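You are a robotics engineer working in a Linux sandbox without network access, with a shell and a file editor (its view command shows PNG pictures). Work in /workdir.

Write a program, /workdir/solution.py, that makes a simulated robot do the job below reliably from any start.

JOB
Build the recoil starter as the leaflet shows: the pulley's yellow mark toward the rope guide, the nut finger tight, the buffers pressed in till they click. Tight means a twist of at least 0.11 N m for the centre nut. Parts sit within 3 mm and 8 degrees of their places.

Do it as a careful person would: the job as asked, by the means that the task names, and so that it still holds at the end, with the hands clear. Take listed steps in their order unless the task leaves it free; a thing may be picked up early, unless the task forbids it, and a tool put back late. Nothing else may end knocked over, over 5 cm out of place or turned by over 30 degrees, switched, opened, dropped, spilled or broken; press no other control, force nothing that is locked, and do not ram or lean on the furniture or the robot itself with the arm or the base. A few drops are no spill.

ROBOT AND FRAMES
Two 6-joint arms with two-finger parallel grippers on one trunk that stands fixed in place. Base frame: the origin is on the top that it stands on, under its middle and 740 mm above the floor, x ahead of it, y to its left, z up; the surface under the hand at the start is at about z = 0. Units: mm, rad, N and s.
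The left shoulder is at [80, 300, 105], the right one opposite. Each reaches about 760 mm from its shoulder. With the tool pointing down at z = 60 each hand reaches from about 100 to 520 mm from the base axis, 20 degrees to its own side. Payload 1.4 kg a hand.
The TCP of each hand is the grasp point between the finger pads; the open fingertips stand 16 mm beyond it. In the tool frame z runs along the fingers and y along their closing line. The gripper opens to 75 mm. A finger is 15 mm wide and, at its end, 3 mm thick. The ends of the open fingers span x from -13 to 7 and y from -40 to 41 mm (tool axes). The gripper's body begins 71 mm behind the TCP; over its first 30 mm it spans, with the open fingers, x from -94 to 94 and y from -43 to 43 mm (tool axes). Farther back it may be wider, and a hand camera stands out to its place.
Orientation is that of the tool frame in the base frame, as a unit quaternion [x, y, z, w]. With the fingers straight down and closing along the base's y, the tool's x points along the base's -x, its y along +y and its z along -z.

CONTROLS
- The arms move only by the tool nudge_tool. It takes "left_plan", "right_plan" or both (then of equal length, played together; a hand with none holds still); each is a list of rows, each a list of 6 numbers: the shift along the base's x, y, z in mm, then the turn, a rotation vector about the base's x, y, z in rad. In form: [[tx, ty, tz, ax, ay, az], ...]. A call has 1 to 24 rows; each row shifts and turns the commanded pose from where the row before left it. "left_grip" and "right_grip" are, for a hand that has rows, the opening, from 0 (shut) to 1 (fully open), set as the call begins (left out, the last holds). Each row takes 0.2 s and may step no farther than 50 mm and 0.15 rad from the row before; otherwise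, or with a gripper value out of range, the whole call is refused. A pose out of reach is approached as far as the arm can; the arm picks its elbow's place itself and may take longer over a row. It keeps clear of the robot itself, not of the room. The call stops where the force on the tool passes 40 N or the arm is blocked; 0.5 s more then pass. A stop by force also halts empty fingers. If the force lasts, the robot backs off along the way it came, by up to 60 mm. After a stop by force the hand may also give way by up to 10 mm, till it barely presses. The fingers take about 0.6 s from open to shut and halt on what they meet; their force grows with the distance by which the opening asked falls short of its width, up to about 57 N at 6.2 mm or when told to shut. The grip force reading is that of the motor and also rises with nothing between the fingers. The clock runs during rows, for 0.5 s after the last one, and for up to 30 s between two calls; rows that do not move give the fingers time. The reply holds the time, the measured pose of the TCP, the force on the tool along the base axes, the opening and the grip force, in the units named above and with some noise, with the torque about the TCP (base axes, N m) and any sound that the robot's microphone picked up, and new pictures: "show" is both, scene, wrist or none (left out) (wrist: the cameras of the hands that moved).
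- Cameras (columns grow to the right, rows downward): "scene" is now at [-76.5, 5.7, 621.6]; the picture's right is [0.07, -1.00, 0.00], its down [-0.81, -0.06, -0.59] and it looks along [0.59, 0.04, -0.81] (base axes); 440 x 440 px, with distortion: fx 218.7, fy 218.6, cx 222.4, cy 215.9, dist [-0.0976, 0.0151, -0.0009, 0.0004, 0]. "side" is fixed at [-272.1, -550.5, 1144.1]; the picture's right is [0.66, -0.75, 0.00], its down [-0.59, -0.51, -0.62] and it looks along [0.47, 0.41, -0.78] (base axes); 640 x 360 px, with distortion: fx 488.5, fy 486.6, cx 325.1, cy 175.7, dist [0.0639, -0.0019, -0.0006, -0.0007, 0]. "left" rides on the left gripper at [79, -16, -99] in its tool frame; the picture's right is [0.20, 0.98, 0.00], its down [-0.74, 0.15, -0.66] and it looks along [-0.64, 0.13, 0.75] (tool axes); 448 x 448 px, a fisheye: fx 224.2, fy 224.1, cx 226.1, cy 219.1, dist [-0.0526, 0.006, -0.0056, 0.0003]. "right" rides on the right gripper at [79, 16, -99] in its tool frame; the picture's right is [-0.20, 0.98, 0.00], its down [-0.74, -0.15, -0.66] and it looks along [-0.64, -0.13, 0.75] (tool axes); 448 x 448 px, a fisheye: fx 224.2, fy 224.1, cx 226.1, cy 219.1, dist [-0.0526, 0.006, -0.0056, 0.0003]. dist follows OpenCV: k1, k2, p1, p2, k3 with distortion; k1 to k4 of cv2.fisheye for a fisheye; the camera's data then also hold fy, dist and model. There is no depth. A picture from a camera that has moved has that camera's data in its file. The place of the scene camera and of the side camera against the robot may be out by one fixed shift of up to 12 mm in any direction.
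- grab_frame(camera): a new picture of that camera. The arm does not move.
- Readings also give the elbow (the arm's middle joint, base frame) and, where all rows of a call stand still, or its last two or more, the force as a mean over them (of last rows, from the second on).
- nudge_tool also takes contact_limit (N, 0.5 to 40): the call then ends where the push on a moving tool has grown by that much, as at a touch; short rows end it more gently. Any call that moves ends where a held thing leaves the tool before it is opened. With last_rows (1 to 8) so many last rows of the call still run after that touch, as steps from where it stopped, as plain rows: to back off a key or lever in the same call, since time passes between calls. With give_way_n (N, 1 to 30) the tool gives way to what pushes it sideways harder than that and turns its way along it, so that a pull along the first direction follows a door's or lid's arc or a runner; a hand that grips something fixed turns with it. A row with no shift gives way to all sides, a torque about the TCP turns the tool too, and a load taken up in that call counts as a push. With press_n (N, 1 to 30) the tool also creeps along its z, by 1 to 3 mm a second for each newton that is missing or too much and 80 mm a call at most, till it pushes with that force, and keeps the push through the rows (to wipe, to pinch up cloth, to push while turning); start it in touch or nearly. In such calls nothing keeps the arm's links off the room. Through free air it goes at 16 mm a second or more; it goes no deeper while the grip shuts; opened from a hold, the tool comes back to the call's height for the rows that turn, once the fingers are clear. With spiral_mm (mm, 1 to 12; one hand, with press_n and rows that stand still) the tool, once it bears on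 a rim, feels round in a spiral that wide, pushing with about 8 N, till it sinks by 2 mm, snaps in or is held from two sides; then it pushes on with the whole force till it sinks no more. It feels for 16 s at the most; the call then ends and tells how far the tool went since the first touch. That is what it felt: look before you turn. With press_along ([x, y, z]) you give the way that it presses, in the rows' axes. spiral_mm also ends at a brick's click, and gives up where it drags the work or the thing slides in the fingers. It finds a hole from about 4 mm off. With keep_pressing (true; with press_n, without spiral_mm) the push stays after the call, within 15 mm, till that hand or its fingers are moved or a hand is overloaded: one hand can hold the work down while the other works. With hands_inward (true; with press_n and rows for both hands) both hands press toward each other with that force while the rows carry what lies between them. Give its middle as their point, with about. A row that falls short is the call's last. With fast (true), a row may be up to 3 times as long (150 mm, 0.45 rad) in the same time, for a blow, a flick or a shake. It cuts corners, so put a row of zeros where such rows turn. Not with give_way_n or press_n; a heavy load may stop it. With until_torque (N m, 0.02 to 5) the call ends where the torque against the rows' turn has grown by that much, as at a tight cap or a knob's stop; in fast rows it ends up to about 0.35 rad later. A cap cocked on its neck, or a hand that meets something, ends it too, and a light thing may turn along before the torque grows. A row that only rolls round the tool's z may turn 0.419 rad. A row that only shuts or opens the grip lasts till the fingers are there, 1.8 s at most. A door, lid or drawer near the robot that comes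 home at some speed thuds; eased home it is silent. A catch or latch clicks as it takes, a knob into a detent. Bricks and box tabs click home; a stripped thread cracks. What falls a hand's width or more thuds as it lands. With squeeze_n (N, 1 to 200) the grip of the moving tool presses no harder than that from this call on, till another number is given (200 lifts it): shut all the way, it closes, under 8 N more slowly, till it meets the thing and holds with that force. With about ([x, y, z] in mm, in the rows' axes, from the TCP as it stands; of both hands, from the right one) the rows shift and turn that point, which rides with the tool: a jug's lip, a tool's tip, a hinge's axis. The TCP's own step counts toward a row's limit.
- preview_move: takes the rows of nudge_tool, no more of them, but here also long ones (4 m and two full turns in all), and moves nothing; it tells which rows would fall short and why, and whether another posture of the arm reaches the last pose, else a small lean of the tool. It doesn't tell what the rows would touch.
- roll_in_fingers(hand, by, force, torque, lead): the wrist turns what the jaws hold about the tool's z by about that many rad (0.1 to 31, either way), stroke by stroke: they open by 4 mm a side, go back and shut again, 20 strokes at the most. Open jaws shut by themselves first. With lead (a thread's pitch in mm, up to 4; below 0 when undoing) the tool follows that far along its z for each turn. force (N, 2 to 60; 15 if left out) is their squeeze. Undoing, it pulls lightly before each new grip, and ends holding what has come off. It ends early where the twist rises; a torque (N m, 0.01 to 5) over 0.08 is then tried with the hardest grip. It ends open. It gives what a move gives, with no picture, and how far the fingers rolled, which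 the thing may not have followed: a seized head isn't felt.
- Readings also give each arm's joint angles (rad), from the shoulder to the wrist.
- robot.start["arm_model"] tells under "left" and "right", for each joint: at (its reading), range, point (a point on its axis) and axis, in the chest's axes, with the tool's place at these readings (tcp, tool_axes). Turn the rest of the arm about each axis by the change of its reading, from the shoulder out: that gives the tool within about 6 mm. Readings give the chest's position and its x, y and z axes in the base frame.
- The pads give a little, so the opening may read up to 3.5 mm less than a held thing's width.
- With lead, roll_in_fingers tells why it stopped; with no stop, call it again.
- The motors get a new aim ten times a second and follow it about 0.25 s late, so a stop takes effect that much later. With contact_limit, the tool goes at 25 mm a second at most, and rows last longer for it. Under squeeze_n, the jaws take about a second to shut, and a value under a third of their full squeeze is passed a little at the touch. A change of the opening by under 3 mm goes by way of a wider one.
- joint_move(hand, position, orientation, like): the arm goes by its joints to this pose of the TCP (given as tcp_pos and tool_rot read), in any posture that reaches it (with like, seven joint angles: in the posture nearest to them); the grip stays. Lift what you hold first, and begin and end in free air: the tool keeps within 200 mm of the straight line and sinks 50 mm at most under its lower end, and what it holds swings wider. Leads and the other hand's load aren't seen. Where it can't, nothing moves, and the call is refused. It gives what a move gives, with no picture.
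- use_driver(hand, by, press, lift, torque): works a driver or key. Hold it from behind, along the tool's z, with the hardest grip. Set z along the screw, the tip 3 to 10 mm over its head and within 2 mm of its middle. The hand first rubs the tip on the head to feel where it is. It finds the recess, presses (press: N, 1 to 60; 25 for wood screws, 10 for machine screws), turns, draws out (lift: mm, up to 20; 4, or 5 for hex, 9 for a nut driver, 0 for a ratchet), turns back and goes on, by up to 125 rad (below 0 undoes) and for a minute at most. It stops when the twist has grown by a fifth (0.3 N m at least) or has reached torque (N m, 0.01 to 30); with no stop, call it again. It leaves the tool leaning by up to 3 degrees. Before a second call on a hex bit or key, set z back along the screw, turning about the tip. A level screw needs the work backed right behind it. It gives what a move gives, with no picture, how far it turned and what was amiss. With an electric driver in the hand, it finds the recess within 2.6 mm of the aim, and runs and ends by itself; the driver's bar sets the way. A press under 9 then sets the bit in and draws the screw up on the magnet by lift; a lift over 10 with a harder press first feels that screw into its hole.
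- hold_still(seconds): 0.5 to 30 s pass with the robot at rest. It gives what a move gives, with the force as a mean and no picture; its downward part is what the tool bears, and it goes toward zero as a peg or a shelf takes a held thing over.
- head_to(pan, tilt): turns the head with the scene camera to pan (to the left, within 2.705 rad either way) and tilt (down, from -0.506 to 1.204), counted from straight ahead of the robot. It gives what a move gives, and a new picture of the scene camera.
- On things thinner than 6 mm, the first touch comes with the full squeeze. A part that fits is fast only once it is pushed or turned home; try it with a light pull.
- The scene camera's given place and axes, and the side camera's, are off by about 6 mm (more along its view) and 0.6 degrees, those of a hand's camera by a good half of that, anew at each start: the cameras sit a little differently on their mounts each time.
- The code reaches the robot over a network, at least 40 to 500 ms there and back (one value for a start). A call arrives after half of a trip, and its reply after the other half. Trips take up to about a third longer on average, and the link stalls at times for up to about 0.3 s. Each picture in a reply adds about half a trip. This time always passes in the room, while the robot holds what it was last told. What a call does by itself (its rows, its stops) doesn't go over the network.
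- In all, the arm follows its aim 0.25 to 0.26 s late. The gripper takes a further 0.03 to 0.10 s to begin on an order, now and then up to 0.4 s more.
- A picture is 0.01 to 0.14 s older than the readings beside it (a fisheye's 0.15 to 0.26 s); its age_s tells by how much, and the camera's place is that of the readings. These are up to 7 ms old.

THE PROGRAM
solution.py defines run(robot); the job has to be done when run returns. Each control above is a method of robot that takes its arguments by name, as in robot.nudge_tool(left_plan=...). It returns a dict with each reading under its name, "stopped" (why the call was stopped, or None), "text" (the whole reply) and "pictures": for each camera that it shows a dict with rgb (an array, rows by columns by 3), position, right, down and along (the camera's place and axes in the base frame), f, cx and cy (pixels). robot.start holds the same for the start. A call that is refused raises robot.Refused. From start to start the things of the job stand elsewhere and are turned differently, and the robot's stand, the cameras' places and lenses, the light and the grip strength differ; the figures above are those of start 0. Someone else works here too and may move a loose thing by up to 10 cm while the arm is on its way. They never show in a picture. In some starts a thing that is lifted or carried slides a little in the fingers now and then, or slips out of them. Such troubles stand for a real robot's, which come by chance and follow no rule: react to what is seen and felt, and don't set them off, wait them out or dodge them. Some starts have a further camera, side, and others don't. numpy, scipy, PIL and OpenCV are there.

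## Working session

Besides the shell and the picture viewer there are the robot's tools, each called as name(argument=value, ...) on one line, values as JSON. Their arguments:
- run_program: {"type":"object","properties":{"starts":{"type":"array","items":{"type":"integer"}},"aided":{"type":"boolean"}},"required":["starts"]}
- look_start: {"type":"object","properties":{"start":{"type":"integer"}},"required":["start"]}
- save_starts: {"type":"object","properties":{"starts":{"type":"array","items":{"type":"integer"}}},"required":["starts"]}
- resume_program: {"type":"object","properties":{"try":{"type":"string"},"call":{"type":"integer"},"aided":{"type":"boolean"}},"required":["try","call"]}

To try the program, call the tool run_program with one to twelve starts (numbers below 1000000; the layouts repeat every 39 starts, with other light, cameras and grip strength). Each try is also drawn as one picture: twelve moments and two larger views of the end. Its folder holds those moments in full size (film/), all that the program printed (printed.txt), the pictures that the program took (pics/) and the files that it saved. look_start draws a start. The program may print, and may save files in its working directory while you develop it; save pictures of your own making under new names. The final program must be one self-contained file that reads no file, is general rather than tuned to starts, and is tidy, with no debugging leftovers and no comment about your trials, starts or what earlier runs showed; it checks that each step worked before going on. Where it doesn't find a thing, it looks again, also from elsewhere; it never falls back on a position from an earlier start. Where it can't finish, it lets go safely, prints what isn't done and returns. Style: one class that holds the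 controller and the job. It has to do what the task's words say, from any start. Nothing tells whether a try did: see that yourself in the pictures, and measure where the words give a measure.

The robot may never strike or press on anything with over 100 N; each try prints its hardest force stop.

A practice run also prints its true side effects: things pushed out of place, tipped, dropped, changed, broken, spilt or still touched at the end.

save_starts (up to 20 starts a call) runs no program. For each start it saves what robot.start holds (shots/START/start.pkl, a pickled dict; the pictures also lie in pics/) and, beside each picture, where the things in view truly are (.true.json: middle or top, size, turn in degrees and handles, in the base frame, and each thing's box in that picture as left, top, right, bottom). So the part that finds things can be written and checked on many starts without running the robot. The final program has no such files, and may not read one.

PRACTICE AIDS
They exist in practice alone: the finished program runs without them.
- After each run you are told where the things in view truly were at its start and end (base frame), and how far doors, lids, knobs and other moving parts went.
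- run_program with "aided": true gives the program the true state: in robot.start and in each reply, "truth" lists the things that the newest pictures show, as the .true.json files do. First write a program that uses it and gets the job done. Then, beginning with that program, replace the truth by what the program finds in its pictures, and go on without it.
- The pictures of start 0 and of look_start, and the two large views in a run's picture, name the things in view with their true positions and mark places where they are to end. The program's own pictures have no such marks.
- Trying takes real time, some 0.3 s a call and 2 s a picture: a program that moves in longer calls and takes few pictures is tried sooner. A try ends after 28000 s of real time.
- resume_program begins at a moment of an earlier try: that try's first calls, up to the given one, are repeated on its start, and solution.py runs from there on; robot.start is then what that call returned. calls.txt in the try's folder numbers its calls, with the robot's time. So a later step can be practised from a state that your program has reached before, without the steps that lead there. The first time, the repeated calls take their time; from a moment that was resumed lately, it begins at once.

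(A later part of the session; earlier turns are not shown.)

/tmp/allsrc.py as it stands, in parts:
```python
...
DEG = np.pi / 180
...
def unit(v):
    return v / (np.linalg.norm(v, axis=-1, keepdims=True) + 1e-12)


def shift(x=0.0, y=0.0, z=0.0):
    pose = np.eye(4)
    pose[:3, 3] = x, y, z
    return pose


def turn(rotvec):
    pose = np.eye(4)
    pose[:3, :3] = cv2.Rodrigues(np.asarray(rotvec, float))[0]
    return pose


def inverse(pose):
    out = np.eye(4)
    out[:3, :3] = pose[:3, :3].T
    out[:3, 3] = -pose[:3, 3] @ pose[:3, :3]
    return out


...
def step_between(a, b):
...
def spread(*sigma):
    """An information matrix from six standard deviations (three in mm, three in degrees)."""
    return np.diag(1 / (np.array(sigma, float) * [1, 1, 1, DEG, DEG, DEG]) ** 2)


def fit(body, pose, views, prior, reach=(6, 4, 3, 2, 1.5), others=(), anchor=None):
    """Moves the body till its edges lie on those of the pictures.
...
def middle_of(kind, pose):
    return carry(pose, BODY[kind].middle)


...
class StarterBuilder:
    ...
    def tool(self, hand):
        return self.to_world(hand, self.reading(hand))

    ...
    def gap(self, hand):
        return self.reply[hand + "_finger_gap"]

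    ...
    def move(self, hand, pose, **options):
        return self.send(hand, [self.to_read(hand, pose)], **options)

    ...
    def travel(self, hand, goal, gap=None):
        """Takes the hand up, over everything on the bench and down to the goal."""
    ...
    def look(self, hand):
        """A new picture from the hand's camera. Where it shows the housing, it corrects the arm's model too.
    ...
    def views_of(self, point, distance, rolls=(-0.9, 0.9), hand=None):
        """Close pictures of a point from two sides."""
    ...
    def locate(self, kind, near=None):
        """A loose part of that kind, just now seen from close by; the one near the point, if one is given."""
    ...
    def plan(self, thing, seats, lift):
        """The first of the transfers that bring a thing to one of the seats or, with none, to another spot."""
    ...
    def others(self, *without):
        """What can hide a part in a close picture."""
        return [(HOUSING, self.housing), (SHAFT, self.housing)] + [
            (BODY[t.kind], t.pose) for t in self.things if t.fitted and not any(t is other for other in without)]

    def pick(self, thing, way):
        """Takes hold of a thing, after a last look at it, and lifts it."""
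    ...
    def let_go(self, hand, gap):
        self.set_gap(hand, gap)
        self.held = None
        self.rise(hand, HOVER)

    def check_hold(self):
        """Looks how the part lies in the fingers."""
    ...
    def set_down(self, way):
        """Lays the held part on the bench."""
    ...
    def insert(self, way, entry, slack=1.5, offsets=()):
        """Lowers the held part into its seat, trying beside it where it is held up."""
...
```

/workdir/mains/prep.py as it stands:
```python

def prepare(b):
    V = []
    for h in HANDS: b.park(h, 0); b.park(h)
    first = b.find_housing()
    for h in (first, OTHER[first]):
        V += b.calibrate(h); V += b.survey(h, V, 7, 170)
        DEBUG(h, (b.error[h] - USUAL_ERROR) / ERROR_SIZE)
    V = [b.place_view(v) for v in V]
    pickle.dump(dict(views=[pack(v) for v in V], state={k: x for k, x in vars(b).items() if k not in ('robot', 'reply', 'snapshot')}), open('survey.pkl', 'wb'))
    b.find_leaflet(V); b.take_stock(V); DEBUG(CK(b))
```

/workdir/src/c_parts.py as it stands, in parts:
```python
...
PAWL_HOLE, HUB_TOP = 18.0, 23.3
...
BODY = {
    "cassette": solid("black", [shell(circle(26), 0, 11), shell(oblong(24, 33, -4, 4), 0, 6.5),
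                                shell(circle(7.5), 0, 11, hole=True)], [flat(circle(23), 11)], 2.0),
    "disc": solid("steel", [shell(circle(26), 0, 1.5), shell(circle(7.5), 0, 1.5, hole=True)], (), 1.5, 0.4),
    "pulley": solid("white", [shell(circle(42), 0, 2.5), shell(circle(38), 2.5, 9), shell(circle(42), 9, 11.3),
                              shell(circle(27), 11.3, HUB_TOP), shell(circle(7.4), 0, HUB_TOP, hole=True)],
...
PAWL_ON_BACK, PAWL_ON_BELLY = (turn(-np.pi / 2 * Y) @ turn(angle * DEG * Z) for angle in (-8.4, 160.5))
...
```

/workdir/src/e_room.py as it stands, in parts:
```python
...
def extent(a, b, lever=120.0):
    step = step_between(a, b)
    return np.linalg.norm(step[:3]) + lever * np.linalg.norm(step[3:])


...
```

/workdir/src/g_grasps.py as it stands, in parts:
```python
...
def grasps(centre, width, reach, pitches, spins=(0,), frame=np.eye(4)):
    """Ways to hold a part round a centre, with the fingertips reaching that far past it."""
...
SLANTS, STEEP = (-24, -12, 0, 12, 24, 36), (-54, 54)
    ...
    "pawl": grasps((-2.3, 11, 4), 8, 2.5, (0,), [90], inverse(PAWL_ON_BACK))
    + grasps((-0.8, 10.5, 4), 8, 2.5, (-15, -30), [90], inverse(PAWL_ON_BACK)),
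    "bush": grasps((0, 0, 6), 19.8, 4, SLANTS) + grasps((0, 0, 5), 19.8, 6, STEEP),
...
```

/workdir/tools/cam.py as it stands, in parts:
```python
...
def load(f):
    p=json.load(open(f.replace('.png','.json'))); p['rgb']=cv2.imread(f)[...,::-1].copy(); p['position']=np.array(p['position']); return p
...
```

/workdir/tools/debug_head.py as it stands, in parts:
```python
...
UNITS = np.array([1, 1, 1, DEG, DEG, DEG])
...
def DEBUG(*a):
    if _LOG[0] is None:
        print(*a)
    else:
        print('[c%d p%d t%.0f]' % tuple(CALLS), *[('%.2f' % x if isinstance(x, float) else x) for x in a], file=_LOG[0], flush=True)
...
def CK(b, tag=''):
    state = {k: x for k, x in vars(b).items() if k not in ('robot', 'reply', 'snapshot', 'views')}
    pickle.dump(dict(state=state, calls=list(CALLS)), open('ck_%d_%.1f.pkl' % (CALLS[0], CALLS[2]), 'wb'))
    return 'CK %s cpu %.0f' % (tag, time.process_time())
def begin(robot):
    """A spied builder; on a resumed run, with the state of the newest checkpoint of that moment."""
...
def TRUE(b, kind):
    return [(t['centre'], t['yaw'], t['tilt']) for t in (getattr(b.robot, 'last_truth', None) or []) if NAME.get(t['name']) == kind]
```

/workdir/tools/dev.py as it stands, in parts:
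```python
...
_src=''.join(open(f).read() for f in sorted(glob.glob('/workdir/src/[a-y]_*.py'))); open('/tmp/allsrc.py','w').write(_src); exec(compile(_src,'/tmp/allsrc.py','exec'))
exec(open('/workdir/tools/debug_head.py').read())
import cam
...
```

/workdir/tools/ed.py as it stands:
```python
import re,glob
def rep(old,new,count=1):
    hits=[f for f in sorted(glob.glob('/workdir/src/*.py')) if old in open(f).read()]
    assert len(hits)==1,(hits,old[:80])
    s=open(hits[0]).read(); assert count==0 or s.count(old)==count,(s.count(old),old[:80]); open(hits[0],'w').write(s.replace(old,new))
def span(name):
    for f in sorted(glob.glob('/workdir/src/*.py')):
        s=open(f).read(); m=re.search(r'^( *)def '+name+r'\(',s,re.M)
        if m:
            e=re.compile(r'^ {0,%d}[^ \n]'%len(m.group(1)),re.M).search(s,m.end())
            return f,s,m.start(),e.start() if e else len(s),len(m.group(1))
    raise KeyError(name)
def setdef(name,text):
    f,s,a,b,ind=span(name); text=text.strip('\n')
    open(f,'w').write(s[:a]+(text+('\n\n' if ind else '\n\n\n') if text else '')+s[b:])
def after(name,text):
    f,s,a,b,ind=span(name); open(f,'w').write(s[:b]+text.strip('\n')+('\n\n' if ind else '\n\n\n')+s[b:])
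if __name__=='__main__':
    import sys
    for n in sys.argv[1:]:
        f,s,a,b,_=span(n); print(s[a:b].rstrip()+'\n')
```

```bash
cd /workdir; ./py - <<'EOF'
from ed import *
rep('''    + grasps((-0.8, 10.5, 4), 8, 2.5, (-15, -30), [90], inverse(PAWL_ON_BACK)),''','''    + grasps((-1, 11.3, 4), 8, 2.5, (-15, 15), [90], inverse(PAWL_ON_BACK))
    + grasps((-0.4, 2.5, 5.5), 9.4, 3.5, SLANTS[:5], (12, 192)),''')
EOF
cat > mains/t2.py <<'EOF'
RING = [(r * np.cos(a), r * np.sin(a), 0) for r in (1.5, 3) for a in np.arange(6) * np.pi / 3]
def run(robot):
    R, b, resumed = begin(robot); b.calibrated = resumed
    try:
        pulley = next(t for t in b.things if t.kind == 'pulley')
        holes = [pulley.pose @ turn(a * Z) @ shift(PAWL_HOLE, 0, HUB_TOP) for a in (0, np.pi)]
        while holes:
            lean = turn(8.4 * DEG * Z) @ turn(-13 * DEG * Y) @ turn(-8.4 * DEG * Z)
            seats = [h @ turn(-a * DEG * Z) @ shift(z=0.5) @ lean @ shift(z=6.5) for h in holes for a in range(55, 200, 15)]
            near = None
            while True:
                thing = b.locate('pawl', near)
                way = b.plan(thing, seats, 20)
                b.pick(thing, way)
                if way.seated: break
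                b.set_down(way); near = middle_of('pawl', thing.pose)
            hole = holes.pop(int(np.argmin([extent(h, way.target, 0) for h in holes])))
            b.travel(way.hand, shift(z=60) @ way.target @ inverse(b.held.pose)); b.check_hold(); DEBUG(CK(b))
            goal = b.insert(way, 3, -0.5, RING)
            b.look(way.hand); DEBUG('down', TRUE(b, 'pawl'))
            here = b.tool(way.hand); b.move(way.hand, shift(z=1.5) @ here, gap=13, rest=3); b.held = None
            b.look(way.hand); DEBUG('open', TRUE(b, 'pawl'), b.gap(way.hand), step_between(here, b.tool(way.hand)) / UNITS)
            back = unit(here[:3, 2] * [-1, -1, 0])
            b.move(way.hand, shift(*16 * back + 2 * Z) @ here, stride=5); b.look(way.hand); DEBUG('back', TRUE(b, 'pawl'))
            b.move(way.hand, shift(*30 * back + 25 * Z) @ here)
            V = b.views_of(hole[:3, 3], 65)
            f = max((fit(BODY['pawl'], hole @ turn(a * DEG * Z), V, spread(1, 1, 2, 5, 5, 15), others=b.others(thing)) for a in range(0, 360, 20)), key=lambda f: f.score)
            DEBUG('in hole', f.score, step_between(hole, f.pose) / UNITS, TRUE(b, 'pawl')); thing.pose, thing.score = f.pose, f.score
            way = b.plan(thing, [hole @ turn(2 * DEG * Z)], 20); b.pick(thing, way); goal = b.insert(way, 9, 2, RING)
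            b.move(way.hand, goal); b.let_go(way.hand, way.gaps[1]); thing.pose, thing.fitted = hole, True
            v = b.look(way.hand); f = fit(BODY['pawl'], thing.pose, [v], spread(.5, .5, 3, 1, 1, 5), others=b.others(thing))
            DEBUG('placed', f.score, step_between(thing.pose, f.pose) / UNITS, TRUE(b, 'pawl'), TRUE(b, 'pulley')); DEBUG(CK(b))
    except Exception: print(traceback.format_exc()[-400:])
EOF
./build mains/prep.py mains/t2.py
```

```text
1602 solution.py
```

resume_program(try="012_start0", call=170, aided=true)

```text
start 0: the program crashed; ended at 358 s after 0 calls; force stops 0; side effects: none; picture: runs/013_start0/film.png
truly, at the start (base frame, mm): spring cassette middle [176.0, 130.0, 6.0], turned -106.0 degrees; spring cover disc middle [292.0, 203.0, 19.0], turned -60.0 degrees; rope pulley middle [407.0, 304.0, 13.0], turned 180.0 degrees; pawl middle [208.0, 5.0, 4.0], turned -99.0 degrees; pawl middle [173.0, -7.0, 4.0], turned 96.0 degrees; friction bush middle [490.0, 20.0, 5.0], turned 124.0 degrees; pawl retainer middle [290.0, 344.0, 6.0], turned 61.0 degrees; rope guide middle [432.0, 173.0, 9.0], turned -143.0 degrees; air baffle middle [439.0, -154.0, 8.0], turned -81.0 degrees; centre nut middle [380.0, -323.0, 6.0], turned -130.0 degrees; corner buffer middle [443.0, 36.0, 11.0], turned 110.0 degrees; corner buffer middle [359.0, -116.0, 9.0], turned -29.0 degrees; corner buffer middle [508.0, 82.0, 11.0], turned 66.0 degrees; corner buffer middle [433.0, -21.0, 11.0], turned 104.0 degrees; shim board middle [292.0, 203.0, 9.0], turned -60.0 degrees; starter parts board middle [249.0, -227.0, 12.0], turned -95.0 degrees
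truly, at the end (base frame, mm): spring cassette middle [340.0, 37.0, 28.0], turned -91.0 degrees; spring cover disc middle [340.0, 40.0, 34.0], turned 104.0 degrees; rope pulley middle [340.0, 40.0, 48.0], turned -90.0 degrees; pawl middle [208.0, 5.0, 4.0], turned -99.0 degrees; pawl middle [173.0, -7.0, 4.0], turned 96.0 degrees; friction bush middle [490.0, 20.0, 5.0], turned 124.0 degrees; pawl retainer middle [290.0, 344.0, 6.0], turned 61.0 degrees; rope guide middle [432.0, 173.0, 9.0], turned -143.0 degrees; air baffle middle [439.0, -154.0, 8.0], turned -81.0 degrees; centre nut middle [380.0, -323.0, 6.0], turned -130.0 degrees; corner buffer middle [443.0, 36.0, 11.0], turned 110.0 degrees; corner buffer middle [359.0, -116.0, 9.0], turned -29.0 degrees; corner buffer middle [508.0, 82.0, 11.0], turned 66.0 degrees; corner buffer middle [433.0, -21.0, 11.0], turned 104.0 degrees; cylinder barrel middle [255.0, -428.0, 30.0], turned -90.0 degrees; new piston middle [250.0, -520.0, 18.0], turned -90.0 degrees
Traceback (most recent call last):
  File "solution.py", line 1572, in run
    R, b, resumed = begin(robot); b.calibrated = resumed
                    ~~~~~^^^^^^^
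  File "solution.py", line 1546, in begin
    f = max(glob.glob('/workdir/runs/*/ck_*_%.1f.pkl' % t), key=os.path.getmtime); S = pickle.load(open(f, 'rb'))
ValueError: max() iterable argument is empty
```

```bash
cd /workdir; ls -d runs/013*; ./lg 13 0 | sed 's/np.float64//g'
```

```text
runs/013_start0
```

```bash
cd /workdir; ls runs/012_start0/ | tr '\n' ' '; sed -n '169,171p' runs/012_start0/calls.txt; tail -2 runs/013_start0/calls.txt; python3 - <<'EOF'
s=open('tools/debug_head.py').read()
s=s.replace("""f = max(glob.glob('/workdir/runs/*/ck_*_%.1f.pkl' % t), key=os.path.getmtime); S = pickle.load(open(f, 'rb'))""","""import base64, zlib; f = min(SAVED, key=lambda k: abs(k - t)); S = pickle.loads(zlib.decompress(base64.b64decode(SAVED[f])))""")
open('tools/debug_head.py','w').write(s)
EOF
cat > build <<'EOF'
#!/bin/bash
# [CK="run:start:call ..."] ./build main.py : dev build with the given main;  ./build : final build
cd /workdir
if [ -n "$1" ]; then cat src/[a-y]_*.py tools/debug_head.py "$@" > solution.py
python3 - $CK >> solution.py <<'E'
import sys,glob,base64,zlib
d={}
for a in sys.argv[1:]:
    r,s,c=map(int,a.split(':')); f=glob.glob('runs/%03d_start%d/ck_%d_*'%(r,s,c))[0]; d[float(f.split('_')[-1][:-4])]=base64.b64encode(zlib.compress(open(f,'rb').read()))
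print('SAVED =',d)
E
else cat src/[a-z]_*.py | grep -v '^ *DEBUG(' > solution.py; fi
./py -c "compile(open('solution.py').read(),'s','exec')" && wc -l solution.py
EOF
CK="12:0:170" ./build mains/prep.py mains/t2.py
```

```text
calls.txt ck_107_249.1.pkl ck_139_302.7.pkl ck_170_357.7.pkl ck_69_145.6.pkl film film.png log.txt pics printed.txt raw.txt solution.py survey.pkl views.pkl 169 357.7 s nudge_tool
170 357.9 s grab_frame
171 362.3 s nudge_tool
169 357.7 s nudge_tool
170 357.9 s grab_frame
1603 solution.py
```

resume_program(try="012_start0", call=170, aided=true)

```text
start 0: the program ran to its end; ended at 460 s after 52 calls; force stops 0; side effects: none; picture: runs/014_start0/film.png
truly, at the start (base frame, mm): spring cassette middle [176.0, 130.0, 6.0], turned -106.0 degrees; spring cover disc middle [292.0, 203.0, 19.0], turned -60.0 degrees; rope pulley middle [407.0, 304.0, 13.0], turned 180.0 degrees; pawl middle [208.0, 5.0, 4.0], turned -99.0 degrees; pawl middle [173.0, -7.0, 4.0], turned 96.0 degrees; friction bush middle [490.0, 20.0, 5.0], turned 124.0 degrees; pawl retainer middle [290.0, 344.0, 6.0], turned 61.0 degrees; rope guide middle [432.0, 173.0, 9.0], turned -143.0 degrees; air baffle middle [439.0, -154.0, 8.0], turned -81.0 degrees; centre nut middle [380.0, -323.0, 6.0], turned -130.0 degrees; corner buffer middle [443.0, 36.0, 11.0], turned 110.0 degrees; corner buffer middle [359.0, -116.0, 9.0], turned -29.0 degrees; corner buffer middle [508.0, 82.0, 11.0], turned 66.0 degrees; corner buffer middle [433.0, -21.0, 11.0], turned 104.0 degrees; shim board middle [292.0, 203.0, 9.0], turned -60.0 degrees; starter parts board middle [249.0, -227.0, 12.0], turned -95.0 degrees
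truly, at the end (base frame, mm): rope pulley middle [340.0, 40.0, 48.0], turned -91.0 degrees; pawl middle [343.0, 17.0, 58.0], turned -161.0 degrees; pawl middle [173.0, -7.0, 4.0], turned 96.0 degrees; friction bush middle [490.0, 20.0, 5.0], turned 124.0 degrees; pawl retainer middle [290.0, 344.0, 6.0], turned 61.0 degrees; rope guide middle [432.0, 173.0, 9.0], turned -143.0 degrees; air baffle middle [439.0, -154.0, 8.0], turned -81.0 degrees; centre nut middle [380.0, -323.0, 6.0], turned -130.0 degrees; corner buffer middle [443.0, 36.0, 11.0], turned 110.0 degrees; corner buffer middle [359.0, -116.0, 9.0], turned -29.0 degrees; corner buffer middle [508.0, 82.0, 11.0], turned 66.0 degrees; corner buffer middle [433.0, -21.0, 11.0], turned 104.0 degrees; shim board middle [292.0, 203.0, 9.0], turned -60.0 degrees; starter parts board middle [249.0, -227.0, 12.0], turned -95.0 degrees; starter leaflet middle [639.0, 40.0, 133.0], turned -90.0 degrees
Traceback (most recent call last):
  File "solution.py", line 1598, in run
    way = b.plan(thing, [hole @ turn(2 * DEG * Z)], 20); b.pick(thing, way); goal = b.insert(way, 9, 2, RING)
  File "solution.py", line 1419, in plan
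    raise NoWay(f"there is no way to take the {kind}")
<run_path>.NoWay: there is no way to take the pawl
```

```bash
cd /workdir; sed -i "s/s\/array\/\/g;/s\/array\/\/g; s\/np.float64\/\/g;/" lg; ./lg 14 0
```

```text
[c170] resumed 357.70
[c174] located pawl 0.65 [221.58 1.83 4.1 ] tilt 90.28 [([208.0, 5.0, 4.0], -99.0, 90), ([173.0, -7.0, 4.0], 96.0, 90)]
[c174] plan pawl 8.81 [('right', 0, 0, ([ 0., -0., 15.]), 20), ('right', 55, 0, ([ 0., -0., -38.]), 20), ('right', 55, 1, ([-13., 8., -32.]), 20), ('right', 1, 1, ([ 76.,
[c179] hover 0.61 94 [ 1.44 0.4 0.01 -0.05 0.04 1.75]
[c183] gripped 7.80 40.10 [-0.33 -0.07 -0.33 0.03 -0.05 -0.04]
[c187] lower -1.50 [-0.34 0.53 -0.8 -0.13 0.07 -0.1 ] [0.5, -1.4, 3.2] None
[c195] located pawl 0.64 [117.6 -87.34 4.61] tilt 89.98 [([104.0, -85.0, 4.0], -150.0, 90), ([173.0, -7.0, 4.0], 96.0, 90)]
[c195] plan pawl 5.15 [('right', 0, 1, ([-14., 8., -31.]), 20), ('right', 1, 1, ([ 76., 29., -86.]), 15)]
[c198] hover 0.66 94 [-0.42 -1.46 -0.03 0.02 0.05 -0.61]
[c201] gripped 8.10 38.70 [ 0.2 -0.42 0.18 -0.13 0.02 0.06]
[c204] in hand 0.63 75 [-0.62 0.08 -0.07 -0.16 0.22 0.41] gap 8.10
[c204] CK cpu 6
[c206] in hand 0.61 78 [ 0.05 0.07 0.1 -0.23 0.1 0.15] gap 8.10
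[c211] lower -5.50 [-0.23 0.63 -2.29 0.29 -0.36 0.11] [0.1, 0.1, 1.6] None
[c212] lower -6.00 [ 0.1 0.23 -3.88 0.2 -0.35 -0.06] [-0.5, -0.3, 0.6] None
[c212] insert pawl (0, 0, 0) -3.88
[c213] down [([345.0, 19.0, 62.0], -145.0, 13), ([173.0, -7.0, 4.0], 96.0, 90)]
[c215] open [([345.0, 19.0, 62.0], -144.0, 15), ([173.0, -7.0, 4.0], 96.0, 90)] 12.90 [ 0.37 -0.28 1.97 0.1 -0.21 -0.14]
[c217] back [([343.0, 17.0, 58.0], -161.0, 0), ([173.0, -7.0, 4.0], 96.0, 90)]
[c222] in hole 0.76 [ -1.27 -0.13 0.28 -2.16 -3.37 -73.24] [([343.0, 17.0, 58.0], -161.0, 0), ([173.0, -7.0, 4.0], 96.0, 90)]
[c222] plan pawl inf []
```

```bash
cd /workdir; ls; wc -l src/*.py mains/*.py tools/*.py; cat build
```

```text
build
data
lg
mains
pics
py
runs
shots
solution.py
src
start0
tools
v
   194 src/a_geometry.py
   128 src/b_solids.py
    82 src/c_parts.py
   246 src/d_vision.py
   112 src/e_room.py
   125 src/f_finding.py
    85 src/g_grasps.py
   348 src/m_control.py
   191 src/n_handling.py
    11 mains/prep.py
    15 mains/survey.py
    23 mains/t1.py
    33 mains/t2.py
    28 mains/touch.py
    40 tools/ba1.py
    47 tools/ba2.py
    40 tools/ba3.py
    37 tools/ba4.py
    69 tools/base0.py
    53 tools/cam.py
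     8 tools/close.py
    10 tools/crops.py
    47 tools/debug_head.py
    32 tools/dev.py
    24 tools/dims.py
    21 tools/ed.py
    10 tools/fake.py
    47 tools/fing.py
    27 tools/match.py
    15 tools/meas.py
    29 tools/pool1.py
    33 tools/pool2.py
    15 tools/pool3.py
    13 tools/recal.py
    21 tools/replay.py
    16 tools/rv.py
    30 tools/sv.py
     9 tools/tr.py
  2314 total
#!/bin/bash
# [CK="run:start:call ..."] ./build main.py : dev build with the given main;  ./build : final build
cd /workdir
if [ -n "$1" ]; then cat src/[a-y]_*.py tools/debug_head.py "$@" > solution.py
python3 - $CK >> solution.py <<'E'
import sys,glob,base64,zlib
d={}
for a in sys.argv[1:]:
    r,s,c=map(int,a.split(':')); f=glob.glob('runs/%03d_start%d/ck_%d_*'%(r,s,c))[0]; d[float(f.split('_')[-1][:-4])]=base64.b64encode(zlib.compress(open(f,'rb').read()))
print('SAVED =',d)
E
else cat src/[a-z]_*.py | grep -v '^ *DEBUG(' > solution.py; fi
./py -c "compile(open('solution.py').read(),'s','exec')" && wc -l solution.py
```

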